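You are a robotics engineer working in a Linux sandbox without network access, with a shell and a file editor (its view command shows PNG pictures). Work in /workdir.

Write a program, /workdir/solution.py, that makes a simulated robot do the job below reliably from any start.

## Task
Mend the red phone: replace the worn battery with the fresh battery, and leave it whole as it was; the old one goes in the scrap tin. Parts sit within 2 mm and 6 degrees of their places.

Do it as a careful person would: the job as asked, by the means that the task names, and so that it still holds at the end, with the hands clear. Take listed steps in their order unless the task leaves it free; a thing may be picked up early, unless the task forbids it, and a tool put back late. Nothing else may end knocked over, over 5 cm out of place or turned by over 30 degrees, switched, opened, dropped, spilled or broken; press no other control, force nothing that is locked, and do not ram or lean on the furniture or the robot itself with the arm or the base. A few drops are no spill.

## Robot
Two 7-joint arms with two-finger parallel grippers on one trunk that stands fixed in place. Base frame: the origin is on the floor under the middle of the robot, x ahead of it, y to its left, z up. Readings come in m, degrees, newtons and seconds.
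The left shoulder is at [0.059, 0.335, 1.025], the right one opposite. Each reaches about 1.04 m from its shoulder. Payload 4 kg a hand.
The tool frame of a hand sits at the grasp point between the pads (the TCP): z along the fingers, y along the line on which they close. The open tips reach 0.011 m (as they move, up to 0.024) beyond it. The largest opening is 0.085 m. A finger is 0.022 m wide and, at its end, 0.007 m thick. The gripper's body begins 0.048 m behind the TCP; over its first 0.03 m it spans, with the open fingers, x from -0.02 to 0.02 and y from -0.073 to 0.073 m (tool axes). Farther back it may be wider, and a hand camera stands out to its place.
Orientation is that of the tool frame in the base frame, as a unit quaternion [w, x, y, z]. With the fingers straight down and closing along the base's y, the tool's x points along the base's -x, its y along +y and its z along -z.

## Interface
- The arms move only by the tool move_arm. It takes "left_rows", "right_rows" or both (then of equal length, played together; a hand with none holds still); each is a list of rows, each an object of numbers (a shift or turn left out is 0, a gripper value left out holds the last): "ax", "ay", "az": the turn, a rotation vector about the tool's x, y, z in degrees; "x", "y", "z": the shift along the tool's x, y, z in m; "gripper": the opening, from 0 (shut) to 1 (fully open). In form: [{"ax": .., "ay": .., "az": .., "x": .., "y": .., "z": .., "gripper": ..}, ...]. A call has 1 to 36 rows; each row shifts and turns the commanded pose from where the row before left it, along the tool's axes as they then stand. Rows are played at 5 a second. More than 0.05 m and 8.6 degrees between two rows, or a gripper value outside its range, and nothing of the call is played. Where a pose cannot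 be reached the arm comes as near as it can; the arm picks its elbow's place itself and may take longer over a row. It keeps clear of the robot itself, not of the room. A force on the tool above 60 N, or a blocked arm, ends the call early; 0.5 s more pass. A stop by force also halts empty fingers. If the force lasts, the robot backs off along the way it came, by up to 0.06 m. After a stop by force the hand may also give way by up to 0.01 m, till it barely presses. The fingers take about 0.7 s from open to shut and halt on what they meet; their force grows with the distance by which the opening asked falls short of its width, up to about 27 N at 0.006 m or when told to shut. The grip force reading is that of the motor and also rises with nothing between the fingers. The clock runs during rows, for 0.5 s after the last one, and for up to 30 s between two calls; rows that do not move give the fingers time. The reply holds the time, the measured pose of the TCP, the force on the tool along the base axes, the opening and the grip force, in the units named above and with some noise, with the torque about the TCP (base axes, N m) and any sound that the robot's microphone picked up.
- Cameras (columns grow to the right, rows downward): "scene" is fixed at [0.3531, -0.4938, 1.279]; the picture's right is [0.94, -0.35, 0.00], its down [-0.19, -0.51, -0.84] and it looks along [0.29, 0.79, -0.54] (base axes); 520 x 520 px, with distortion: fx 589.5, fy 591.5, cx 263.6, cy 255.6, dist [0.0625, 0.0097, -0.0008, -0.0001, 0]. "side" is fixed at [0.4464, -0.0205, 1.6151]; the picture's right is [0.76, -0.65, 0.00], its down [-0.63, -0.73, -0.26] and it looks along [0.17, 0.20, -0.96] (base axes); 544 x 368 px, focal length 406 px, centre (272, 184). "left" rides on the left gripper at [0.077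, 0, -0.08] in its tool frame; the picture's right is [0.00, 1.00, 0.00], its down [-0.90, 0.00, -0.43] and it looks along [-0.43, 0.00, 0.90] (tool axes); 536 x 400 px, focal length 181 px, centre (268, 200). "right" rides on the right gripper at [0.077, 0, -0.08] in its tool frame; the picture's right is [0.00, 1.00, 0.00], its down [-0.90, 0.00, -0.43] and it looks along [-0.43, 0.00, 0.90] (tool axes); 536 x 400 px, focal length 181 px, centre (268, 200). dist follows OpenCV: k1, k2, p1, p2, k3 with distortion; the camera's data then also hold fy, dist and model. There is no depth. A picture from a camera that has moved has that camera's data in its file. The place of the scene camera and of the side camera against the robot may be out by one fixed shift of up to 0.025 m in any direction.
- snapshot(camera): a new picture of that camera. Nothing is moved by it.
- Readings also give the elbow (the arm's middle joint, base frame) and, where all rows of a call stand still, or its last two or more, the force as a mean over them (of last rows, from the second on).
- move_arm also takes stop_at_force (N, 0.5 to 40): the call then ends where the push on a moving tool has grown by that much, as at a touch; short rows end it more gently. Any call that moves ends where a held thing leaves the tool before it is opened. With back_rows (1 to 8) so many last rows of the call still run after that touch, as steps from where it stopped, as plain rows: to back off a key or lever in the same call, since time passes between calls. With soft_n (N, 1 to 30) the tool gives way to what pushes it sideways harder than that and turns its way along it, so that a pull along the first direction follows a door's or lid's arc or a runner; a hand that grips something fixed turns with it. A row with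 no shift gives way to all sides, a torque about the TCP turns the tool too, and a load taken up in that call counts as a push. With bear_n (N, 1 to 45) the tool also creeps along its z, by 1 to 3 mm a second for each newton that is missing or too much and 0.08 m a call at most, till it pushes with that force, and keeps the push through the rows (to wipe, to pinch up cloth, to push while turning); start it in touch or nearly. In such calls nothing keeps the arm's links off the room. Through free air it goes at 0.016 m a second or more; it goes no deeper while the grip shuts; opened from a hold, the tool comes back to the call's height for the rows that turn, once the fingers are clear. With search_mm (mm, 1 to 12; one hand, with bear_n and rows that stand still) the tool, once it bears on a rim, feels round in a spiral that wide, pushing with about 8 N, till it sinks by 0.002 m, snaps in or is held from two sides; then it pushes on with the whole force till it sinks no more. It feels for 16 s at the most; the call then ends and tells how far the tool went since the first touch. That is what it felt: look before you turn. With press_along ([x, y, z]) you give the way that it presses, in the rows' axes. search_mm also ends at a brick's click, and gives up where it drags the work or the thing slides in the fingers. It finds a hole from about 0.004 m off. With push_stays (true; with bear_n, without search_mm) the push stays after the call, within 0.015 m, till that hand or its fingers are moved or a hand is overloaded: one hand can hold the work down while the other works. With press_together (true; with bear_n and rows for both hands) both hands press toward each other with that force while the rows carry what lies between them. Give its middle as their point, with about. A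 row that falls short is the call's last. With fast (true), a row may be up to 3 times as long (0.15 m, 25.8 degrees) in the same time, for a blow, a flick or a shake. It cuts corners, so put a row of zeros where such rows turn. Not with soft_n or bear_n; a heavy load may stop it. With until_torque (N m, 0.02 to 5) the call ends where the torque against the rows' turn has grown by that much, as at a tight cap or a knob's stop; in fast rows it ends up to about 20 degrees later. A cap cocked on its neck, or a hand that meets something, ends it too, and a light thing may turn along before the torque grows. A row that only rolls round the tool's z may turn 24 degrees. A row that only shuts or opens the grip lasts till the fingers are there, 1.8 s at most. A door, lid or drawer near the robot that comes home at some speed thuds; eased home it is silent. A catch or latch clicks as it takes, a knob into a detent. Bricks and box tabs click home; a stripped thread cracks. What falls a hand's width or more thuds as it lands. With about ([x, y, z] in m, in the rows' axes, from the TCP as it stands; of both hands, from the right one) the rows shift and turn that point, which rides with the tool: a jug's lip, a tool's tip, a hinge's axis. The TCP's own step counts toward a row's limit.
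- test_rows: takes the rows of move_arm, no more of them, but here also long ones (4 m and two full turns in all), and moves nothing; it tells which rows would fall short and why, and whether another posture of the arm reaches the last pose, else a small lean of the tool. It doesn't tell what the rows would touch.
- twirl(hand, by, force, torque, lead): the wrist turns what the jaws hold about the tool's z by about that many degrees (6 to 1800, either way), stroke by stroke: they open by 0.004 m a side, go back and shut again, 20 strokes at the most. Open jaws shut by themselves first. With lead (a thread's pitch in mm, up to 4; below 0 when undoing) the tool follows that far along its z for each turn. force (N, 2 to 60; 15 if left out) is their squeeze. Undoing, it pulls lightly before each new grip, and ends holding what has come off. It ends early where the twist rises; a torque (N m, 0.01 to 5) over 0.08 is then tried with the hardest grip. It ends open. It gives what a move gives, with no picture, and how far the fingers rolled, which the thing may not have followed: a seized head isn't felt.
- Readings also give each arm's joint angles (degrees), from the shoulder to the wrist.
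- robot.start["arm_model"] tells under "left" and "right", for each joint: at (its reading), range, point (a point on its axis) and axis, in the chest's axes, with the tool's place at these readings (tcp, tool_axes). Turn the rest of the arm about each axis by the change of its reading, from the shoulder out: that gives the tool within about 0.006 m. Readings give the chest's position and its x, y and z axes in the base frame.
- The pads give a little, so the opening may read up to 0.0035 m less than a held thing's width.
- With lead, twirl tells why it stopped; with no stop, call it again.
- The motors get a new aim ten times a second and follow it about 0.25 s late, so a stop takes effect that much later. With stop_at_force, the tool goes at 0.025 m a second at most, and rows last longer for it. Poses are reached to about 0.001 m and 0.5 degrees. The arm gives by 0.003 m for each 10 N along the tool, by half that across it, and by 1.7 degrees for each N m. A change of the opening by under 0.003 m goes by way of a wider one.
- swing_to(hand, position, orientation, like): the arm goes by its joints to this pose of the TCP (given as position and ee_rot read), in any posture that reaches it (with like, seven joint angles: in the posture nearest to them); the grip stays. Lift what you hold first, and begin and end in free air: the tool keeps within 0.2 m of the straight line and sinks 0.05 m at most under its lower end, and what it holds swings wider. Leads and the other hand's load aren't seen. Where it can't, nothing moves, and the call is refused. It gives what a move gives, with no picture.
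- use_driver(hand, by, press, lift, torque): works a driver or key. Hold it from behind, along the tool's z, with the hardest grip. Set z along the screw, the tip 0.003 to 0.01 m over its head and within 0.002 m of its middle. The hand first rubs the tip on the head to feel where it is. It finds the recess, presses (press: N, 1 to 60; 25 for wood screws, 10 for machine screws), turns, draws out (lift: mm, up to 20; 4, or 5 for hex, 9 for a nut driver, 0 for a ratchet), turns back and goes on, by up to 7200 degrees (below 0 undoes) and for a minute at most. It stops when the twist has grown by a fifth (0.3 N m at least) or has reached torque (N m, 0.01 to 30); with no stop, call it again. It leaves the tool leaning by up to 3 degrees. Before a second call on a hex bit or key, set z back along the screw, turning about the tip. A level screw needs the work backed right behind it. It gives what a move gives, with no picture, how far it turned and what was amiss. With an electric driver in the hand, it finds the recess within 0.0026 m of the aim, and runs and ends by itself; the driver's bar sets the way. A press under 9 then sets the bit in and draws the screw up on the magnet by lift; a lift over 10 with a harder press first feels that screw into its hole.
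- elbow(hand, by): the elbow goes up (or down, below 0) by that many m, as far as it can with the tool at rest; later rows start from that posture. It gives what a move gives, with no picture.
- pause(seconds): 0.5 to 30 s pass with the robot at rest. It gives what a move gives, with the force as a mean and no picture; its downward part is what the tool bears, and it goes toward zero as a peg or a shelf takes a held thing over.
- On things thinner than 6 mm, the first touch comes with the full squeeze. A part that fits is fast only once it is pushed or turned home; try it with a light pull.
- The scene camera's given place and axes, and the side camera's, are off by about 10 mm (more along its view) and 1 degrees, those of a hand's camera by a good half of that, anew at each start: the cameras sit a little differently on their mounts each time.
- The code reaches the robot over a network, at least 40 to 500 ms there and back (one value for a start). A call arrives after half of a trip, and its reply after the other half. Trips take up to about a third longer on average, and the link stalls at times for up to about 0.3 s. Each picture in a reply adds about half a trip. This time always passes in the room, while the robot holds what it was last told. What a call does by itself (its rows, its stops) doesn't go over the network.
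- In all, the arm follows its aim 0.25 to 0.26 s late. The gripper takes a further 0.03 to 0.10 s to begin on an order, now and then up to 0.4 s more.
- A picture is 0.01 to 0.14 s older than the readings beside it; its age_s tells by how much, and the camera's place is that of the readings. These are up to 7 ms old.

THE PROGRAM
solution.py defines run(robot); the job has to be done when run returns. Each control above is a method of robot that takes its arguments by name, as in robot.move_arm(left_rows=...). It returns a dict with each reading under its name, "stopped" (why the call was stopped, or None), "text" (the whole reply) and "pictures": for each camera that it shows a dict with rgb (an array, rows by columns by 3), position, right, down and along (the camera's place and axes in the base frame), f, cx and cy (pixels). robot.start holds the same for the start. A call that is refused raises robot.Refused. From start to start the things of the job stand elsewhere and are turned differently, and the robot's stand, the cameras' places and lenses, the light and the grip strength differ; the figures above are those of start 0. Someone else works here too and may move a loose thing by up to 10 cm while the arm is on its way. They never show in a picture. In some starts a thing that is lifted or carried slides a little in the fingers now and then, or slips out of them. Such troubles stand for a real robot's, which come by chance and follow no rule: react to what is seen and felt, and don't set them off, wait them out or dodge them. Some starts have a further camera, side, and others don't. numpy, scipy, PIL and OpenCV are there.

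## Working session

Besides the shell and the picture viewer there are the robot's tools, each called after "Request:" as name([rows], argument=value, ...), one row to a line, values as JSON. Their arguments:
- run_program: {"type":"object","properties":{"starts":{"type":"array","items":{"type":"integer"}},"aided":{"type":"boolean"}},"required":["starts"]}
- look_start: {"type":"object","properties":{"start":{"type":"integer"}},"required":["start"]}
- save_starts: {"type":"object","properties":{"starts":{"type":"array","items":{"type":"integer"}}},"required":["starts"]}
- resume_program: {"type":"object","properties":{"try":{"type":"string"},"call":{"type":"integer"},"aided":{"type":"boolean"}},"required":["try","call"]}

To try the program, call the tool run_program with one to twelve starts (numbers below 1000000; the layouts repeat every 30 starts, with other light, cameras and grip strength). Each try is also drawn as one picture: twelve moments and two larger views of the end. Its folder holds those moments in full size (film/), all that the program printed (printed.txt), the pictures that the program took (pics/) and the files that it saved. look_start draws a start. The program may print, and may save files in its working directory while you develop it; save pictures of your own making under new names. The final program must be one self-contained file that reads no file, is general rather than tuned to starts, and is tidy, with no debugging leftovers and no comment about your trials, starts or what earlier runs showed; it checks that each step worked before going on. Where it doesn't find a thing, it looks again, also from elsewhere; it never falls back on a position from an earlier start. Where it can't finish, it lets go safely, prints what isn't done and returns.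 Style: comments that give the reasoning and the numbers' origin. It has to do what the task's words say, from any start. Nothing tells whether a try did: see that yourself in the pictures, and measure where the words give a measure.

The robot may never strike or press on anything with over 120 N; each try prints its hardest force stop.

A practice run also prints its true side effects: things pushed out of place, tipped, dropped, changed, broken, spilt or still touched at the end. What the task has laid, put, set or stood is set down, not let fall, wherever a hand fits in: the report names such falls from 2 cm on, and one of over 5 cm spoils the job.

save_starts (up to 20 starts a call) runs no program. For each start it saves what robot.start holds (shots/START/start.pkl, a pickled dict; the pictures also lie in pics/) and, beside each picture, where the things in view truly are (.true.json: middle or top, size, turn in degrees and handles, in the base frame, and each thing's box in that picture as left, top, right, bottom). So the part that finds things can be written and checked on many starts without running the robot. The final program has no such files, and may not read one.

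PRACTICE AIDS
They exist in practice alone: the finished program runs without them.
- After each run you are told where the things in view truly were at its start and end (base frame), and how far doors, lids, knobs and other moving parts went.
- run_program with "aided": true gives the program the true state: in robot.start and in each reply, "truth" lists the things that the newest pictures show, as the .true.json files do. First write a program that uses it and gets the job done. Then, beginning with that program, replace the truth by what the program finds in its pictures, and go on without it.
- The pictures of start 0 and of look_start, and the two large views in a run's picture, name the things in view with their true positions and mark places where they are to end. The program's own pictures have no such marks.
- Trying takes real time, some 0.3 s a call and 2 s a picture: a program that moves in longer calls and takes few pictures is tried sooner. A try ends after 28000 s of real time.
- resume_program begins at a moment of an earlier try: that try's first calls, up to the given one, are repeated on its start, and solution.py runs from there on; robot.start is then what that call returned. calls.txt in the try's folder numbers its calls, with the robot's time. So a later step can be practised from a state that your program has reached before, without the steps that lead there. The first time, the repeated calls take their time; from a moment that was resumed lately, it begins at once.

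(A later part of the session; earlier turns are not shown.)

View /tmp/m.png

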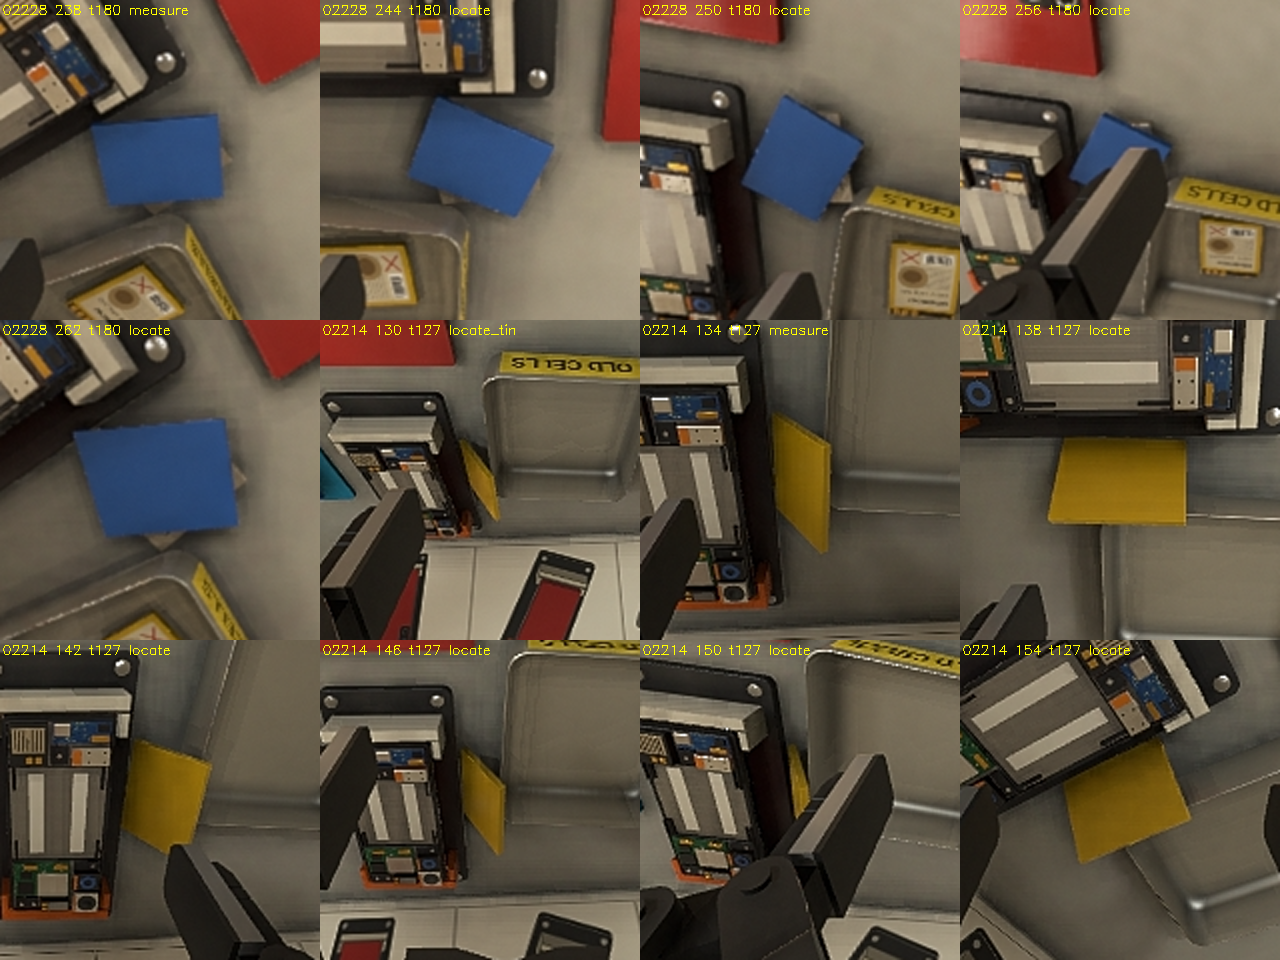

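```bash
cd /workdir/dev && wc -l p_*.py && cat p_base.py p_view.py
```

```text
  132 p_arm.py
   88 p_base.py
  472 p_job.py
  209 p_parts.py
  217 p_view.py
 1118 total
"""Mends the red phone: swaps its worn battery for the fresh one.

The leaflet's order is kept: back shell off, strap off, worn battery out and into the scrap tin,
fresh battery in, strap on, shell on. Parts are pulled straight up and pressed on till they click.

The left arm does all the work, led by its own camera. That camera sits some millimetres off its
stated place, more than the parts' play, so it is first measured against the closed phone.
"""
from itertools import chain

import cv2
import numpy as np
from scipy.ndimage import gaussian_filter1d
from scipy.optimize import least_squares
from scipy.spatial.transform import Rotation

MM = 0.001


class Stuck(Exception):
    """The job cannot go on."""


class Mishap(Exception):
    """This go at a step went wrong, and the step can be begun again."""


# -------------------------------------------------------------------------------------------------
# Frames: 4 x 4 matrices in the base frame. A part's frame lies in the middle of its top face,
# with z up and x toward the end that belongs at the phone's top.
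# -------------------------------------------------------------------------------------------------

inverse = np.linalg.inv


def frame(position=(0, 0, 0), turn=(0, 0, 0)):
    """The frame at a position, turned by a rotation vector in degrees."""
    result = np.eye(4)
    result[:3, :3] = Rotation.from_rotvec(turn, degrees=True).as_matrix()
    result[:3, 3] = position
    return result


def level(position, yaw):
    return frame(position, (0, 0, yaw))


def spin(angle):
    return frame(turn=(0, 0, angle))


def raised(pose, by):
    return frame((0, 0, by)) @ pose


def carry_points(pose, points):
    return np.asarray(points) @ pose[:3, :3].T + pose[:3, 3]


def turn_of(pose):
    return Rotation.from_matrix(pose[:3, :3]).as_rotvec(degrees=True)


def yaw_of(pose):
    """From -90 to 270 degrees, the span over which the left wrist turns without unwinding."""
    return (np.degrees(np.arctan2(-pose[0, 1], pose[1, 1])) + 90) % 360 - 90


def tilt_of(pose):
    return np.degrees(np.arccos(min(1.0, abs(pose[2, 2]))))


def roll_of(pose):
    """The slope of the y axis."""
    return np.degrees(np.arcsin(min(1.0, abs(pose[2, 1]))))


def levelled(pose):
    return level(pose[:3, 3], yaw_of(pose))


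def distance(a, b):
    """Between two frames, as seen from above."""
    return np.linalg.norm(a[:2, 3] - b[:2, 3])


def wrapped(angle, period=360):
    return (angle + period / 2) % period - period / 2


# -------------------------------------------------------------------------------------------------
# Seeing
# -------------------------------------------------------------------------------------------------

def tip_reach(gap):
    """How far the tips stand beyond the TCP: they swing on 57.5 mm links, 11 mm open, 24 mm shut."""
    return 11 * MM - 44 * MM + np.sqrt((57.5 * MM) ** 2 - (37 * MM - (85 * MM - gap) / 2) ** 2)


class Camera:
    """Where the hand camera sits on the tool: as stated at first, later as measured."""

    def __init__(self, picture, tool):
        pose = frame(picture["position"])
        axes = np.array([picture["right"], picture["down"], picture["along"]]).T
        pose[:3, :3] = Rotation.from_matrix(axes).as_matrix()
        self.stated = self.mount = inverse(tool) @ pose


class View:
    """One picture of the hand camera, with the tool's pose and the opening at that moment."""

    def __init__(self, camera, picture, tool, gap):
        self.camera, self.tool, self.gap = camera, tool, gap
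        self.rgb = np.asarray(picture["rgb"], np.float32)
        self.focal, self.centre = picture["f"], np.array([picture["cx"], picture["cy"]]) - 0.5

    @property
    def eye(self):
        return self.tool @ self.camera.mount

    def pixels(self, points):
        seen = carry_points(inverse(self.eye), points)
        return self.focal * seen[..., :2] / np.maximum(seen[..., 2:], 1e-3) + self.centre

    def shows(self, points):
        """Which points lie within the picture and not behind the gripper."""
        at = self.pixels(points)
        free = np.all((at > 3) & (at < np.array(self.rgb.shape[1::-1]) - 4), axis=-1)
        eye, tips = self.camera.mount[:3, 3], tip_reach(self.gap)
        ray = carry_points(inverse(self.tool), points) - eye
        # Follow each ray through the slabs that the fingers (22 mm wide) and the body (40 mm) fill.
        for x in np.array([20, 11, 4, -4, -11]) * MM:
            share = (x - eye[0]) / np.minimum(ray[..., 0], -1e-9)
            y, z = np.abs(eye[1] + share * ray[..., 1]) - self.gap / 2, eye[2] + share * ray[..., 2]
            finger = (y > 1 * MM) & (y < 22 * MM) & (z < tips + 2 * MM) & (abs(x) < 12 * MM)
            linkage = (y > -6 * MM) & (y < 80 * MM - self.gap / 2) & (z < tips - 30 * MM)
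            free &= ~((share < 1) & (finger | linkage | (z < -42 * MM)))
        return free

    @staticmethod
    def sample(image, at):
        at = np.asarray(at, np.float32)
        return cv2.remap(image, at[..., 0], at[..., 1], cv2.INTER_CUBIC, borderMode=cv2.BORDER_REPLICATE)

    def plan(self, pose, half_size, cell):
        """The picture laid onto a frame's x-y plane (rows along x), and which cells are seen."""
        points = carry_points(pose, grid(half_size, cell))
        return self.sample(self.rgb, self.pixels(points)), self.shows(points)


def grid(half_size, cell):
    count = np.round(np.array(half_size) / cell).astype(int)
    x, y = np.meshgrid(*[np.arange(-n, n + 1) * cell for n in count], indexing="ij")
    return np.dstack([x, y, 0 * x])


def features(rgb):
    """Two hues and the brightness, as logarithms: a lamp's strength and tint only shift them."""
    r, g, b = np.moveaxis(np.log(np.maximum(rgb, 0) + 12), -1, 0)
    return np.dstack([r - g, (r + g) / 2 - b, (r + g + b) / 5]).astype(np.float32)


class Look:
    """How a flat thing looks from above: rectangles (x range, y range, colour) painted in turn.

    Lengths are in mm. The first rectangle is the outline. The search takes in a margin of grey round
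    it, or leaves out its rim. `enough` is a likeness that the thing reaches and others don't.
    """

    GREY = (90, 84, 72)

    def __init__(self, patches, cell, margin=0, enough=0.6):
        self.patches, self.cell, self.margin, self.enough = patches, cell * MM, margin * MM, enough
        self.half_size = np.array([patches[0][0][1], patches[0][1][1]]) * MM

    def painted(self, margin):
        points = grid(self.half_size + margin, self.cell) / MM
        image = np.full(points.shape, self.GREY, np.float32)
        for xs, ys, colour in self.patches:
            low, high = np.transpose([xs, ys])
            inside = np.minimum(points[..., :2] - low, high - points[..., :2]) * MM / self.cell
            image += np.clip(inside + 0.5, 0, 1).prod(axis=-1, keepdims=True) * (colour - image)
        return features(cv2.GaussianBlur(image, (0, 0), 0.6))

    def likeness(self, view, pose):
        """The correlation of the picture with the thing's face at this pose, its rim left out."""
        rgb, seen = view.plan(pose, self.half_size - self.cell, self.cell)
        if seen.mean() < 0.7:
            return 0.0
        # Gloss and shade change slowly over a face, so each cell is taken against those near it.
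        weight = np.dstack([seen] * 3).astype(np.float32)
        near = cv2.GaussianBlur(weight, (0, 0), 15 * MM / self.cell) + 1e-6
        a, b = ((image - cv2.GaussianBlur(image * weight, (0, 0), 15 * MM / self.cell) / near)[seen]
                for image in (features(rgb), self.painted(-self.cell)))
        return np.sum(a * b) / np.sqrt(np.sum(a * a) * np.sum(b * b) + 1e-9)

    def candidates(self, view, centre, radius, attitudes, count=3):
        """The poses level with a centre and round it that match best, each with its correlation."""
        template = self.painted(self.margin)
        span = radius + np.hypot(*(self.half_size + self.margin))
        rgb, seen = view.plan(frame(centre), (span, span), self.cell)
        if seen.sum() < template[..., 0].size / 2:
            return []
        plan = features(rgb)
        plan[~seen] = np.median(plan[seen], axis=0)
        # Faint grain keeps the correlation from rising on a blank surface.
        plan += np.random.default_rng(0).normal(0, 0.02, plan.shape).astype(np.float32)
        middle, steps, ray = (len(plan) - 1) / 2, int(radius / self.cell), centre - view.eye[:3, 3]
        size = np.array(template.shape[1::-1]) + 2 * steps
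        best, which = np.full((2, 2 * steps + 1, 2 * steps + 1), -1.0)
        for index, attitude in enumerate(attitudes):
            # The thing's face, cast along the line of sight onto the plan, in (column, row) order.
            cast = (attitude[:2, :2] - np.outer(ray[:2] / ray[2], attitude[2, :2]))[::-1, ::-1]
            if np.linalg.det(cast) < 0.4:
                continue
            warp = np.c_[cast, middle - cast @ (size - 1) / 2]
            upright = cv2.warpAffine(plan, warp, size.tolist(), flags=cv2.INTER_LINEAR | cv2.WARP_INVERSE_MAP)
            score = cv2.matchTemplate(upright, template, cv2.TM_CCOEFF_NORMED)
            score = cv2.warpAffine(score, np.c_[cast, steps - cast @ (steps, steps)], score.shape)
            which[score > best] = index
            best = np.maximum(best, score)
        found = []
        for _ in range(count):
            row, column = np.unravel_index(np.argmax(best), best.shape)
            offset = np.array([row - steps, column - steps, 0]) * self.cell
            found.append((best[row, column], frame(centre + offset) @ attitudes[int(which[row, column])]))
            cv2.circle(best, (int(column), int(row)), int(12 * MM / self.cell), -1, -1)
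        return found


class Edge:
    """A straight edge on a part, from a to b (mm), with the side higher in `colour` on its left.

    `wall` is the height of a face of the same colour under it: where that face is in view, the
    outline is the face's foot. A `line` is a thin dark stripe instead of a step.
    """

    def __init__(self, a, b, colour, z=0.0, wall=0.0, line=False):
        a, b = np.array([*a, z]) * MM, np.array([*b, z]) * MM
        length = np.linalg.norm(b - a)
        count = int(length / (1.5 * MM))
        self.points = a + np.outer((np.arange(count) + 0.5) / count, b - a)
        self.along = (b - a) / length
        self.outward = np.cross(self.along, [0, 0, 1])
        self.colour, self.wall, self.line = np.array(colour, np.float32), wall * MM, line

    def measure(self, view, pose, reach):
        """Looks `reach` pixels to both sides of the edge.

        Gives the edge's points that were found, their pixels, the normals there, and how many
        points were looked for.
        """
        points = self.points
        if (carry_points(inverse(pose), view.eye[:3, 3]) - points[0]) @ self.outward > 0:
            points = points - [0, 0, self.wall]
        points = points[view.shows(carry_points(pose, points))]
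        if not len(points):
            return points, np.zeros((0, 2)), np.zeros((0, 2)), 0
        at = view.pixels(carry_points(pose, points))
        tangent = view.pixels(carry_points(pose, points + self.along * MM)) - at
        tangent /= np.linalg.norm(tangent, axis=1, keepdims=True)
        normal = tangent[:, ::-1] * [-1, 1]
        steps = np.arange(-reach - 3, reach + 3.01, 0.25)
        across = at[:, None] + steps[:, None] * normal[:, None]
        profile = np.mean([view.sample(view.rgb, across + side * tangent[:, None])
                           for side in (-0.8, 0, 0.8)], axis=0) @ self.colour
        if self.line:
            response = gaussian_filter1d(profile, 3, order=2, mode="nearest") * 4 ** 2
        else:
            response = -gaussian_filter1d(profile, 2.5, order=1, mode="nearest") * 4
        inner = np.flatnonzero(np.abs(steps) <= reach)
        peak = inner[np.argmax(response[:, inner], axis=1)]
        before, top, after = (response[np.arange(len(peak)), peak + k] for k in (-1, 0, 1))
        # A peak must stand above the grain (grey levels a pixel), and is refined by a parabola.
        good = (top > before) & (top >= after) & (top > max(2.5, 0.35 * np.median(top)))
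        offset = steps[peak] + 0.125 * (before - after) / np.minimum(before - 2 * top + after, -1e-6)
        return points[good], (at + offset[:, None] * normal)[good], normal[good], len(points)


def rectangle(x, y, colour, walls=(0, 0)):
    """The four edges of a rectangle (mm) that is higher in `colour`, without its blurred corners."""
    (x0, x1), (y0, y1), corner = x, y, 1.5
    sides = [((x0 + corner, y0), (x1 - corner, y0)), ((x1, y0 + corner), (x1, y1 - corner)),
             ((x1 - corner, y1), (x0 + corner, y1)), ((x0, y1 - corner), (x0, y0 + corner))]
    return [Edge(*side, colour, wall=wall) for side, wall in zip(sides, 2 * walls)]


def misfit(sightings, pose):
    """Pixels between a part's edges at this pose and where they were seen."""
    return np.concatenate([np.sum((view.pixels(carry_points(pose, points)) - at) * normal, axis=1)
                           for view, points, at, normal in sightings])


def crossing(views, points):
    """The point nearest to the lines of sight from these views through these points."""
    eyes = [view.eye[:3, 3] for view in views]
    rays = [(point - eye) / np.linalg.norm(point - eye) for point, eye in zip(points, eyes)]
    across = [np.eye(3) - np.outer(ray, ray) for ray in rays]
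    return np.linalg.solve(sum(across), sum(a @ eye for a, eye in zip(across, eyes)))


def softened(error, scale):
    """Errors beyond the scale count less: they belong to other things' edges."""
    return error / (1 + (error / scale) ** 2) ** 0.375
```

```bash
cd /workdir/dev && cat p_parts.py
```

```text
# -------------------------------------------------------------------------------------------------
# The things of the job. Sizes and prints are in mm, as measured on the parts.
# -------------------------------------------------------------------------------------------------

class Part:
    """A part of the phone.

    `seat` is the place of its top face from that of the shell when the phone is whole. `bite` is
    how far down its sides the fingertips go. `period` is the turn after which it looks the same.
    """

    def __init__(self, name, size, seat, bite, look, edges, period=360):
        self.name, self.look, self.edges, self.period = name, look, edges, period
        self.length, self.width, self.thickness = np.array(size) * MM
        self.seat, self.bite = frame(np.array(seat) * MM), bite * MM

    @property
    def half_size(self):
        return np.array([self.length, self.width]) / 2

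    def grips(self, pose):
        """The ways to hold it, the best first: a frame on it with y as the closing line, and the span."""
        grips = []
        for share in (0, 0.2, -0.2, 0.35, -0.35):
            grips.append((frame((share * self.length, 0, 0)), self.width))
            if self.length < 70 * MM:
                grips.append((spin(90) @ frame((share * self.width, 0, 0)), self.length))
        # The hand must roll as the closing line slopes, and beyond 36 degrees its body nears the bench.
        return [(where, span) for least, most in ((0, 15), (15, 36))
                for where, span in grips if least <= roll_of(pose @ where) < most]

    def corners(self, pose, margin):
        x, y = self.length / 2 + margin, self.width / 2 + margin
        return carry_points(pose, [(a, b, c) for a in (-x, x) for b in (-y, y) for c in (0, -self.thickness)])

    def settled(self, pose):
        """A measured pose, made level where its tilt is within the scatter (2 degrees, or 2 mm)."""
        flat = tilt_of(pose) < 2.5 or np.ptp(self.corners(pose, 0)[::2, 2]) < 2 * MM
        return levelled(pose) if flat else pose

    def sight(self, views, pose, reach):
        """All sightings of the edges near this pose, and how many points were looked for."""
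        sightings, sought = [], 0
        for view in views:
            points, at, normal, counts = zip(*(edge.measure(view, pose, reach) for edge in self.edges))
            sightings.append((view, np.concatenate(points), np.concatenate(at), np.concatenate(normal)))
            sought += sum(counts)
        return sightings, sought

    def fit(self, views, guess, spread=(10, 10, 10, 5, 5, 10)):
        """The pose near a guess at which the edges fit the views, or None.

        `spread` is how far the guess may be out along and about its own axes (mm, degrees).
        """
        def moved(by):
            return guess @ frame(by[:3] * MM, by[3:])

        change = np.zeros(6)
        for reach in (6, 4, 3, 2, 1.5):
            sightings, sought = self.sight(views, moved(change), reach)
            if sum(len(points) for _, points, _, _ in sightings) < 30:
                return None
            change = least_squares(
                lambda by: np.r_[softened(misfit(sightings, moved(by)), reach / 3), by / spread],
                change, method="lm", xtol=1e-4, ftol=1e-4).x
        # Half is enough, as a background of the part's own colour hides some of its edges.
        matched = np.sum(np.abs(misfit(sightings, moved(change))) < 0.7)
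        return moved(change) if matched > sought / 2 else None

    def confirm(self, view, candidates):
        """Fits the edges at each candidate. Gives the pose most like the part, or None."""
        best, most = None, self.look.enough
        for _, guess in candidates:
            pose = self.fit([view], guess)
            likeness = 0 if pose is None else self.look.likeness(view, pose)
            if likeness > most:
                best, most = pose, likeness
        return best

    def find(self, view, near, radius, turn):
        """The part's pose within a radius and a turn of `near`, or None."""
        attitudes = [frame(turn=turn_of(near)) @ spin(angle) for angle in range(-turn, turn + 1, 6)]
        return self.confirm(view, self.look.candidates(view, near[:3, 3], radius, attitudes))

    def find_anyhow(self, view, centre, radius, bench):
        """The pose of a part that may lie on the bench, lie on other things or lean on them."""
        flat = [spin(angle) for angle in range(0, self.period, 6)]
        leaning = [spin(way) @ frame(turn=(tilt, 0, 0)) @ spin(angle)
                   for tilt in (22, 42) for way in range(0, 360, 45) for angle in range(0, self.period, 10)]
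        for attitudes, heights in ((flat, (0, 13, 27)), (leaning, (13,))):
            centres = [np.array([*centre[:2], bench + self.thickness + height * MM]) for height in heights]
            pose = self.confirm(view, chain(*(self.look.candidates(view, at, radius, attitudes) for at in centres)))
            if pose is not None and -3 * MM < pose[2, 3] - bench < 50 * MM:
                return pose
        return None


def battery(name, wrapper, label, label_colour, marks=()):
    """Both batteries carry a label, a bar code and, at their top end, a dark strip with contacts."""
    patches = [((-30, 30), (-22.5, 22.5), wrapper), ((-27, 21.3), (-19.1, 19.1), label),
               ((23.7, 29), (-21, 21), (38, 33, 28)), ((23.7, 28.5), (-19, -3), (110, 80, 40)),
               ((-25.3, -17.2), (-2.2, 16.8), (150, 140, 125)), *marks]
    return Part(name, size=(60, 45, 4.5), seat=(-7, 0, -2.7), bite=4.2, look=Look(patches, cell=1.5, enough=0.69),
                edges=rectangle((-27, 21.3), (-19.1, 19.1), label_colour))


WORN = battery("worn battery", wrapper=(150, 112, 25), label=(145, 125, 90), label_colour=(0, 0, 1),
               marks=[((-13, 3), (-16, 0), (95, 72, 40))])
FRESH = battery("fresh battery", wrapper=(40, 65, 105), label=(112, 132, 146), label_colour=(1, 0.5, 0))

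# The strap is a thin beige plate with two dark ribs, on a leg at each end. Its ends lie in the
# fingers' shade, which takes 0.2 mm off. The ribs' short ends count fourfold: they are always sharp.
STRAP = Part(
    "strap", size=(18, 53, 5.5), seat=(-7, 0, -1.4), bite=4.8, period=180,
    look=Look([((-9, 9), (-26.5, 26.5), (135, 115, 89)), ((-4.7, -3.3), (-19, 19), (65, 52, 38)),
               ((3.3, 4.7), (-19, 19), (65, 52, 38))], cell=1, margin=-2),
    edges=rectangle((-9, 9), (-26.3, 26.3), (1.5, 0, -1), walls=(5.5, 0.8))
    + [Edge((x, -17), (x, 17), (1, 1, 0), line=True) for x in (-4, 4)]
    + [Edge((x - 0.8 * end, 19 * end), (x + 0.8 * end, 19 * end), (1, 1, 0)) for x in (-4, 4) for end in (-1, 1)] * 4)

# The shell is red with a black camera island. The phone's body is as wide, so the tips stay 1.5 mm
# above it. Beside the jig's orange clamp the sides are left out and the end needs another colour.
REDNESS = np.array([1, -1.1, 0])
SHELL = Part(
    "back shell", size=(130, 58, 7.5), seat=(0, 0, 0), bite=6,
    look=Look([((-65, 65), (-29, 29), (110, 30, 22)), ((29, 62), (9.7, 26), (45, 40, 34))],
              cell=2.5, margin=8, enough=0.48),
    edges=[Edge((-60, -28.8), (38, -28.8), REDNESS, z=-0.5, wall=7),
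           Edge((38, 28.8), (-60, 28.8), REDNESS, z=-0.5, wall=7),
           Edge((-64.7, 24), (-64.7, -24), REDNESS, z=-0.5, wall=7),
           Edge((64.8, -24), (64.8, 6), (1, -2.5, 1), z=-0.5, wall=7),
           Edge((29.3, 23), (29.3, 13), -REDNESS, z=1, wall=1),
           Edge((33, 9.7), (58, 9.7), -REDNESS, z=1, wall=1)])

# Heights above the bench: the closed phone in its jig, the fresh battery on its mat, the floor of
# the tin and the middle of the tin's label. The tin's rim, at 30 mm, is the highest obstacle.
PHONE_TOP, FRESH_TOP, TIN_FLOOR, LABEL_MIDDLE = 31 * MM, 16.5 * MM, 4 * MM, 17 * MM
TIN_HALF_SIZE = np.array([62.5, 52.5]) * MM


def find_tin(view, centre, radius, bench):
    """The tin's pose on its floor, or None. Bare metal hardly shows, so it goes by the label.

    That is yellow, 84 x 21 mm, and upright on the wall toward the robot.
    """
    centre = np.array([*centre[:2], bench + LABEL_MIDDLE])
    ray = centre - view.eye[:3, 3]
    half_depth = np.clip(10.5 * np.hypot(*ray[:2]) / -ray[2], 4, 12)
    look = Look([((-half_depth, half_depth), (-42, 42), (135, 105, 25))], cell=2, margin=8)
    for score, label in look.candidates(view, centre, radius, [spin(angle) for angle in range(-90, 90, 4)], count=1):
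        # A label that is partly hidden would match in the wrong place.
        if score > 0.6 and view.plan(label, (half_depth * MM, 46 * MM), look.cell)[1].mean() > 0.95:
            if (label[:3, 3] - view.eye[:3, 3]) @ label[:3, 0] < 0:
                label = label @ level((0, 0, 0), 180)
            return label @ frame((TIN_HALF_SIZE[0], 0, TIN_FLOOR - LABEL_MIDDLE))
    return None


class FreeBench:
    """A map of the bare bench round the phone, for laying parts aside."""

    HALF_SIZE, CELL = (0.24, 0.24), 2 * MM

    def __init__(self, views, phone, bench):
        self.origin = level((*phone[:2, 3], bench), yaw_of(phone))
        self.points = grid(self.HALF_SIZE, self.CELL)
        plain, taken = np.zeros((2, *self.points.shape[:2]), bool)
        for view in views:
            rgb, seen = view.plan(self.origin, self.HALF_SIZE, self.CELL)
            look = cv2.GaussianBlur(features(rgb), (0, 0), 1)
            # Most of what lies beside and before the jig is bench; its shading changes slowly.
            usual = np.median(look[seen & (np.abs(self.points[..., 0] + 0.06) < 0.12)], axis=0)
            slope = np.linalg.norm(np.gradient(look, axis=(0, 1)), axis=(0, 3))
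            bare = np.all(np.abs(look - usual) < (0.1, 0.15, 0.45), axis=-1) & (slope < 0.05)
            plain |= seen & bare
            taken |= seen & ~bare
        self.free = cv2.medianBlur(np.uint8(plain & ~taken), 3) > 0

    def under(self, pose, half_size):
        inside = carry_points(inverse(levelled(pose)) @ self.origin, self.points)[..., :2]
        return np.all(np.abs(inside) < half_size, axis=-1)

    def way_out(self, part, pose):
        """The shift of 25 mm that brings the most bare bench under and beside a part."""
        outline = carry_points(inverse(self.origin) @ pose, grid(part.half_size, self.CELL))
        room = cv2.GaussianBlur(np.float32(self.free), (0, 0), 10 * MM / self.CELL)
        shifts = [25 * MM * spin(angle)[:3, 0] for angle in range(0, 360, 15)]
        cells = [((outline + shift)[..., :2] + self.HALF_SIZE)[..., ::-1] / self.CELL for shift in shifts]
        return self.origin[:3, :3] @ shifts[np.argmax([View.sample(room, at).mean() for at in cells])]

    def spot(self, part):
        """The resting pose nearest the phone with room for the part and the open fingers, or None."""
        room = cv2.distanceTransform(np.uint8(np.pad(self.free, 1)), cv2.DIST_L2, 5)[1:-1, 1:-1] * self.CELL
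        x, y = np.abs(grid((0.08, 0.08), self.CELL)[..., :2]).transpose(2, 0, 1)
        half_length, half_width, finger = *part.half_size, 11 * MM
        footprint = np.uint8(((x < half_length) & (y < half_width)) | ((x < finger) & (y < half_width + finger)))
        # Behind the phone leans the leaflet, and far to the left the elbow would near the door.
        allowed = (self.points[..., 0] < 20 * MM) & (np.abs(self.points[..., 1]) < 0.15)
        best = None
        for yaw, shape in ((0, footprint), (90, footprint.T.copy())):
            clearance = cv2.erode(room, shape, borderValue=0)
            worth = np.minimum(clearance, 12 * MM) - 0.05 * np.linalg.norm(self.points, axis=-1)
            worth[~allowed | (clearance == 0)] = -np.inf
            cell = np.unravel_index(np.argmax(worth), worth.shape)
            if np.isfinite(worth[cell]) and (best is None or worth[cell] > best[0]):
                best = worth[cell], self.origin @ level(self.points[cell] + [0, 0, part.thickness], yaw)
```

```bash
cd /workdir/dev && cat p_arm.py
```

```text
# -------------------------------------------------------------------------------------------------
# Moving
# -------------------------------------------------------------------------------------------------

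OPEN = 85 * MM
LEFT_SHOULDER = np.array([0.059, 0.335, 1.025])
# From the arm model: the wrist lies 0.31 m behind the TCP, and the straight arm spans 0.734 m.
WRIST, ARM_SPAN = (0, 0, -0.3095), 0.72


def pointing_down(position, yaw=0.0, pitch=0.0):
    """A tool pose with the fingers down; a pitch tips them forward, away from the camera."""
    return level(position, yaw) @ frame(turn=(0, 180 - pitch, 0))


def least_yaw(position):
    """The yaw of the left tool at which its last joint (175 degrees) runs out at this place."""
    ahead, left = np.asarray(position)[:2] - LEFT_SHOULDER[:2]
    return 5 + np.degrees(np.arctan2(left, ahead))


def least_pitch(*poses, wanted=0):
    """The pitch about the closing line, as near as can be to the one wanted, with all these poses in reach."""
    def stretch(pitch):
        wrists = [carry_points(pose @ frame(turn=(0, -pitch, 0)), WRIST) for pose in poses]
        return max(ARM_SPAN, *np.linalg.norm(wrists - LEFT_SHOULDER, axis=1))

    return min(sorted(range(-30, 31), key=lambda pitch: abs(pitch - wanted)), key=stretch)


def rows_between(start, goal, step):
    """The rows for a straight move, with at most 8 degrees of turn in each."""
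    shift, spin = goal[:3, 3] - start[:3, 3], yaw_of(goal) - yaw_of(start)
    tip = turn_of(goal @ inverse(level((0, 0, 0), spin) @ start))
    count = int(max(np.linalg.norm(shift) / step, (abs(spin) + np.linalg.norm(tip)) / 8)) + 1
    rows, before = [], start
    for share in np.arange(1, count + 1) / count:
        pose = frame(turn=tip * share) @ level((0, 0, 0), spin * share) @ start
        pose[:3, 3] = start[:3, 3] + shift * share
        change, before = inverse(before) @ pose, pose
        rows.append(dict(zip(("x", "y", "z", "ax", "ay", "az"), map(float, [*change[:3, 3], *turn_of(change)]))))
    return rows


class Arm:
    """One arm. Rows are steps from the commanded pose, which isn't told, so `aim` keeps track of it."""

    # The arm follows 0.25 s late; after these rows it is at rest, and the force is read as a mean.
    REST = [{"x": 0.0}] * 3

    def __init__(self, robot, hand):
        self.robot, self.hand = robot, hand
        self.latched = False
        self.read(robot.start)
        self.aim = self.pose
        self.camera = Camera(robot.start["pictures"][hand], self.pose)

    def listen(self, reply):
        """A part snaps as it goes home and pops as it comes loose; the last of these sounds tells."""
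        for line in reply["text"].splitlines():
            if line.startswith("heard") and ("snap" in line or "pop" in line):
                self.latched = line.rfind("snap") > line.rfind("pop")

    def read(self, reply):
        w, x, y, z = reply[f"{self.hand}_ee_rot"]
        turn = Rotation.from_quat([x, y, z, w]).as_rotvec(degrees=True)
        self.pose = frame(reply[f"{self.hand}_position"], turn)
        self.gap = reply[f"{self.hand}_finger_gap"]
        self.push = reply[f"{self.hand}_ft_force"][2]
        self.listen(reply)

    @property
    def tip_height(self):
        """Of the lowest corner of the fingertips, which are 22 mm wide and 7 mm thick."""
        x, y = 11 * MM, self.gap / 2 + 7 * MM
        return carry_points(self.pose, [(a, b, tip_reach(self.gap)) for a in (-x, x) for b in (-y, y)])[:, 2].min()

    def play(self, rows, **options):
        """Tells whether the rows were stopped."""
        for first in range(0, len(rows), 36):
            reply = self.robot.move_arm(**{f"{self.hand}_rows": rows[first:first + 36]}, **options)
            self.read(reply)
            if reply["stopped"]:
                return True
        return False

    def move(self, goal, step=30 * MM, gap=None, stop_at=None, in_touch=False):
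        """Goes straight to a pose, after setting the opening. Tells whether it was stopped."""
        rows = [] if gap is None else [{"gripper": gap / OPEN}]
        options = {} if stop_at is None else {"stop_at_force": stop_at}
        stopped = self.play(rows + rows_between(self.aim, goal, step) + self.REST, **options)
        error = inverse(goal) @ self.pose
        if stopped or np.linalg.norm(error[:3, 3]) > 5 * MM:
            self.aim = self.pose
        elif in_touch:
            self.aim = goal
        else:
            # Each move ends about 0.5 mm off by chance, so one reading is only partly believed.
            self.aim = goal @ frame(0.35 * error[:3, 3], 0.35 * turn_of(error))
        return stopped

    def move_to_height(self, height, **options):
        return self.move(raised(self.aim, height - self.aim[2, 3]), **options)

    def feel_down(self, depth):
        """Goes down slowly and stops at a light touch. Tells whether it touched."""
        return self.move(raised(self.aim, -depth), step=1.5 * MM, stop_at=3)

    def press(self):
        """Pushes 1.5 mm deeper, which the arm's give turns into about 4 N more."""
        self.move(raised(self.aim, -1.5 * MM), step=0.5 * MM, in_touch=True)

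    def draw(self, shift):
        """Moves sideways, slowly, and keeps a light push on what lies under the fingertips."""
        self.play(rows_between(self.aim, frame(shift) @ self.aim, 2 * MM), bear_n=3)
        self.aim = self.pose

    def set_gap(self, *gaps):
        self.play([{"gripper": float(gap / OPEN)} for gap in gaps] + self.REST)

    def swing(self, goal, like):
        x, y, z, w = Rotation.from_matrix(goal[:3, :3]).as_quat().tolist()
        self.read(self.robot.swing_to(hand=self.hand, position=goal[:3, 3].tolist(),
                                      orientation=[w, x, y, z], like=like))
        self.aim = self.pose

    def look(self):
        reply = self.robot.snapshot(camera=self.hand)
        self.listen(reply)
        return View(self.camera, reply["pictures"][self.hand], self.pose, self.gap)
```

```bash
cd /workdir/dev && cat -n p_job.py | sed -n 1,260p
```

```text
     1	
     2	
     3	# -------------------------------------------------------------------------------------------------
     4	# The job
     5	# -------------------------------------------------------------------------------------------------
     6	
     7	# A work bench's usual height. It only guides the first search; the true height is then felt.
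     8	USUAL_BENCH = 0.74
     9	# Parts travel with their underside this far above the bench, 10 mm over the tin's rim. Should one
    10	# slip, it falls too short a way to come to harm or to turn over.
    11	TRAVEL_HEIGHT = 40 * MM
    12	# The fingers open this much wider than a part, and are told to shut this much narrower. That gives
    13	# the full squeeze, yet keeps them from snapping shut on a part that slips and flipping it.
    14	FINGER_PLAY, SQUEEZE = 8 * MM, 8 * MM
    15	# Two fingertips this far apart press on any of the parts without tipping it.
    16	PRESSING_GAP = 20 * MM
    17	TRIES = 8
    18	
    19	
    20	class Repair:
    21	    """The state of the work: where things were last seen, and what the left hand holds."""
    22	
    23	    def __init__(self, robot):
    24	        self.robot, self.arm = robot, Arm(robot, "left")
    25	        self.bench = USUAL_BENCH
    26	        self.phone = self.tin = self.first_map = None
    27	        self.last_seen = {}
    28	        self.held = self.in_hand = self.span = self.gripped_at = None
    29	
    30	    # ---- Getting ready ----
    31	
    32	    def get_ready(self):
    33	        # The left arm reaches across the middle, so the right one waits before its own shoulder.
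    34	        Arm(self.robot, "right").move(pointing_down((0.40, -0.33, 1.05)))
    35	        # With the elbow straight up the arm keeps clear of the door on its left.
    36	        self.arm.swing(pointing_down((0.54, 0.22, 0.98)), like=[14, 35, 0, 75, 0, 70, 165])
    37	        for x, y in ((0.56, 0.13), (0.56, -0.02), (0.54, 0.26), (0.64, 0.13)):
    38	            self.arm.move(pointing_down((x, y, self.bench + 0.24), max(0, least_yaw((x, y))), 20), gap=OPEN)
    39	            view = self.arm.look()
    40	            shell = SHELL.find(view, frame((x + 0.12, y, self.bench + PHONE_TOP)), radius=0.25, turn=180)
    41	            if shell is not None and self.measure_camera(view, shell):
    42	                break
    43	        else:
    44	            raise Stuck("the red phone is not to be seen")
    45	        self.last_seen = {part: self.phone @ part.seat for part in (SHELL, STRAP, WORN)}
    46	
    47	    def measure_camera(self, view, shell):
    48	        """Measures the camera's mount and the phone's pose together. Tells whether they agree.
    49	
    50	        Turning the hand shows where its axis lies in the picture, shifting it shows the camera's
    51	        roll, and touching the shell tells the shell's height from the camera's.
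    52	        """
    53	        arm = self.arm
    54	        sightings = SHELL.sight([view], shell, 1.5)[0]
    55	        self.phone = level((*shell[:2, 3], self.bench + PHONE_TOP), yaw_of(shell))
    56	        far = [((0, 0, 110), 0), ((0, 0, 90), 70)]
    57	        near = [((0, 0, 35), 0), ((0, 50, 60), 10), ((0, -50, 60), 0), ((-50, 0, 60), 80), ((10, 0, 45), 125)]
    58	        for stations in (far, near):
    59	            for offset, yaw in stations:
    60	                view = self.look_from(carry_points(self.phone, np.array(offset) * MM), yaw)
    61	                shell = SHELL.find(view, self.phone, radius=40 * MM, turn=12)
    62	                if shell is not None:
    63	                    sightings += SHELL.sight([view], shell, 1.5)[0]
    64	                    self.fit_camera(sightings)
    65	            if len(sightings) < len(stations) + 1:
    66	                return False
    67	            if stations is far:
    68	                top = self.press_on(self.phone, uncertainty=25 * MM)
    69	                if top is None:
    70	                    return False
    71	                self.bench = top - PHONE_TOP
    72	                self.fit_camera(sightings)
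    73	        return np.median(np.abs(misfit(sightings, self.phone))) < 0.6
    74	
    75	    def fit_camera(self, sightings):
    76	        camera = self.arm.camera
    77	        # The mount is good to about 7 mm (more along the view) and 1 degree.
    78	        spread = np.array([7, 7, 12, 1, 1, 1])
    79	
    80	        def cost(values):
    81	            camera.mount = camera.stated @ frame(values[:3] * MM, values[3:6])
    82	            self.phone = level((*values[6:8] * MM, self.bench + PHONE_TOP), values[8])
    83	            return np.r_[softened(misfit(sightings, self.phone), 1.0) / 2, values[:6] / spread]
    84	
    85	        error = inverse(camera.stated) @ camera.mount
    86	        start = np.r_[error[:3, 3] / MM, turn_of(error), self.phone[:2, 3] / MM, yaw_of(self.phone)]
    87	        cost(least_squares(cost, start, method="lm").x)
    88	
    89	    # ---- Looking ----
    90	
    91	    def look_from(self, position, yaw, pitch=0):
    92	        """Takes the open hand to a place at a safe height, and looks."""
    93	        yaw = max(yaw, least_yaw(position) - 12)
    94	        pitch += least_pitch(pointing_down(position, yaw, pitch))
    95	        self.rise()
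    96	        self.arm.move(pointing_down(position, yaw, pitch), gap=OPEN)
    97	        return self.arm.look()
    98	
    99	    def look_over(self, pose, yaw):
   100	        """Looks from 50 mm above a part, with the tips above the tin's rim."""
   101	        return self.look_from((*pose[:2, 3], max(pose[2, 3] + 50 * MM, self.bench + 60 * MM)), yaw)
   102	
   103	    def survey(self):
   104	        """Views of the bench from before the jig, slanted so that the tin's label shows."""
   105	        for offset in ((-0.16, 0.12, 0.11), (-0.11, -0.06, 0.16)):
   106	            yield self.look_from(self.phone[:3, 3] + offset, 0, pitch=20)
   107	
   108	    def locate_tin(self, views):
   109	        """Takes the tin's pose from these views or, failing that, from further ones."""
   110	        further = (self.look_from(self.phone[:3, 3] + offset, yaw, pitch=20) for offset, yaw in (
   111	            ((-0.22, 0.18, 0.08), 10), ((-0.22, 0.06, 0.08), 10), ((-0.16, 0.0, 0.1), 50), ((-0.2, -0.1, 0.1), 0)))
   112	        for view in chain(views, further):
   113	            tin = find_tin(view, self.phone[:3, 3] + (-0.09, 0.1, 0), 0.22, self.bench)
   114	            if tin is not None:
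   115	                self.tin = tin
   116	                return
   117	        raise Stuck("the scrap tin is not to be seen")
   118	
   119	    def map_bench(self, part, pose):
   120	        """Maps the bench as it would be without this part."""
   121	        views = list(self.survey())
   122	        self.locate_tin(views)
   123	        bench = FreeBench(views, self.phone, self.bench)
   124	        self.first_map = self.first_map or bench
   125	        bench.free |= self.first_map.free & bench.under(pose, part.half_size + 15 * MM)
   126	        for other, place in self.last_seen.items():
   127	            if other is not part:
   128	                bench.free &= ~bench.under(place, other.half_size)
   129	        # The tin's floor looks like the bench, and the fingers grow thicker up to its rim.
   130	        bench.free &= ~bench.under(self.tin, TIN_HALF_SIZE + 8 * MM)
   131	        return bench
   132	
   133	    def search(self, part):
   134	        """Yields rough poses of a part: where it was last seen, then what views from higher up show."""
   135	        if part in self.last_seen:
   136	            yield self.last_seen[part]
   137	        last = self.last_seen.get(part, self.phone)[:3, 3]
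   138	        for offset, height, yaw in (((0, 0), 100, 0), ((0, 0), 100, 90), ((0, 0), 100, 180),
   139	                                    ((0, -90), 120, 0), ((0, 90), 120, 10), ((-90, 0), 120, 0),
   140	                                    ((-90, -110), 120, 0), ((-90, 110), 120, 10), ((90, 0), 100, 0),
   141	                                    ((0, -50), 90, 60), ((0, 50), 90, 60), ((-70, 0), 90, 60)):
   142	            # The hand stays before the leaflet and away from the door.
   143	            around = np.clip(last[:2] + np.array(offset) * MM - self.phone[:2, 3], (-0.2, -0.2), (0.03, 0.2))
   144	            view = self.look_from((*self.phone[:2, 3] + around, self.bench + height * MM), yaw)
   145	            pose = part.find_anyhow(view, view.tool[:3, 3], 0.11, self.bench)
   146	            if pose is not None:
   147	                yield pose
   148	
   149	    @staticmethod
   150	    def grip_yaw(pose):
   151	        """The tool's yaw for gripping across a part, out of the two that do."""
   152	        least = least_yaw(pose[:3, 3]) - 14
   153	        return (yaw_of(pose) - least) % 180 + least
   154	
   155	    def measure(self, part, pose):
   156	        """Measures a part near a pose from two sides, for its height and tilt. None if it isn't there."""
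   157	        views, middles = [], []
   158	        # The second view is from about where the hand will grip. A third helps where one is spoilt.
   159	        for count, yaw in enumerate((60, 0, 130) if self.grip_yaw(pose) < 45 else (30, 90, 150)):
   160	            view = self.look_over(pose, yaw)
   161	            found = part.find(view, pose, radius=30 * MM, turn=24)
   162	            if found is not None:
   163	                pose, views, middles = found, views + [view], middles + [found[:3, 3]]
   164	            if count and len(views) != 1:
   165	                break
   166	        if len(views) < 2:
   167	            return None
   168	        pose = part.fit(views, frame(crossing(views, middles), turn_of(pose)))
   169	        if pose is None:
   170	            return None
   171	        # In its seat, a part's height is better known than it can be seen.
   172	        seat = self.phone @ part.seat
   173	        if np.linalg.norm(pose[:3, 3] - seat[:3, 3]) < 2 * MM and tilt_of(pose) < 5:
   174	            return level((*pose[:2, 3], seat[2, 3]), yaw_of(pose))
   175	        return part.settled(pose)
   176	
   177	    def locate(self, part):
   178	        """The exact pose of a part. The hand ends above it."""
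   179	        for rough in self.search(part):
   180	            pose = self.measure(part, rough)
   181	            if pose is not None:
   182	                self.last_seen[part] = pose
   183	                return pose
   184	        raise Stuck(f"the {part.name} is not to be seen")
   185	
   186	    # ---- Handling ----
   187	
   188	    def rise(self):
   189	        """Goes straight up till the fingertips, and what they hold, can travel."""
   190	        lowest = self.arm.tip_height
   191	        if self.held:
   192	            lowest = min(lowest, self.held.corners(self.arm.pose @ self.in_hand, 0)[:, 2].min())
   193	        short = self.bench + TRAVEL_HEIGHT - lowest
   194	        if short > 2 * MM:
   195	            self.arm.move(raised(self.arm.aim, short), step=10 * MM)
   196	
   197	    def approach(self, tool):
   198	        """Takes the empty hand to above a pose, so high that even leaning fingers clear the tin."""
   199	        self.rise()
   200	        self.arm.move(raised(tool, max(0, self.bench + 80 * MM - tool[2, 3])))
   201	
   202	    @staticmethod
   203	    def tips_over(pose, height):
   204	        """The tool's pose with the fingertips that high over the middle of a part."""
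   205	        above = pointing_down(pose[:3, 3] + (0, 0, tip_reach(PRESSING_GAP) + height), Repair.grip_yaw(pose))
   206	        return above @ frame(turn=(0, -least_pitch(above), 0))
   207	
   208	    def press_on(self, pose, uncertainty=5 * MM):
   209	        """Presses on the middle of a part with the fingertips. Gives the height felt, or None."""
   210	        above = self.tips_over(pose, uncertainty)
   211	        self.arm.move(raised(above, 15 * MM), gap=PRESSING_GAP)
   212	        self.arm.move(above)
   213	        height = None
   214	        if self.arm.feel_down(2 * uncertainty + 2 * MM):
   215	            self.arm.press()
   216	            height = self.arm.tip_height
   217	        self.arm.move(raised(above, 15 * MM), step=10 * MM)
   218	        return height
   219	
   220	    def check_grip(self):
   221	        if self.arm.gap < self.span - 3 * MM:
   222	            raise Mishap(f"the {self.held.name} slipped from the fingers")
   223	
   224	    def measure_grip(self):
   225	        """Sees how the part sits between the fingers, as it may have slid."""
   226	        self.check_grip()
   227	        part, view = self.held, self.arm.look()
   228	        pose = part.fit([view], self.arm.pose @ self.in_hand)
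   229	        if pose is None:
   230	            pose = part.find(view, self.arm.pose @ self.in_hand, radius=20 * MM, turn=0)
   231	        if pose is None:
   232	            raise Mishap(f"the {part.name} does not show between the fingers")
   233	        self.in_hand = inverse(self.arm.pose) @ part.settled(pose)
   234	
   235	    def reach_round(self, part, pose, goal, span):
   236	        """Brings the fingers down on both sides of a part. Tells whether they found room."""
   237	        arm = self.arm
   238	        before = goal @ frame((0, 0, -12 * MM))
   239	        self.approach(before)
   240	        if arm.move(before, step=5 * MM, gap=span + FINGER_PLAY, stop_at=4):
   241	            return False
   242	        view = arm.look()
   243	        still = part.fit([view], pose)
   244	        if still is None or np.linalg.norm(view.pixels(still[:3, 3]) - view.pixels(pose[:3, 3])) > 5:
   245	            raise Mishap(f"the {part.name} has moved")
   246	        # The parts are thin, so the depth must be right to 0.5 mm: come down anew till it is.
   247	        for _ in range(6):
   248	            touched = arm.move(goal, step=2 * MM, stop_at=4) or arm.push > 3
   249	            _, across, deeper = (inverse(goal) @ arm.pose)[:3, 3]
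   250	            if touched or (abs(across) < 1 * MM and -0.5 * MM < deeper < 0.8 * MM):
   251	                break
   252	            arm.move(goal @ frame((0, 0, -3 * MM)))
   253	        # A third of the bite can be spared, and more where a rolled hand's lower finger meets the bench.
   254	        return (inverse(goal) @ arm.pose)[2, 3] > -0.35 * part.bite - 3 * MM * roll_of(goal) / 60
   255	
   256	    def facing(self, place, hold):
   257	        """A resting place, turned half round if the wrist couldn't lay the part there with this hold."""
   258	        wound = not least_yaw(place[:3, 3]) - 14 < yaw_of(place @ hold) < 240
   259	        return place @ spin(180) if wound else place
   260	
```

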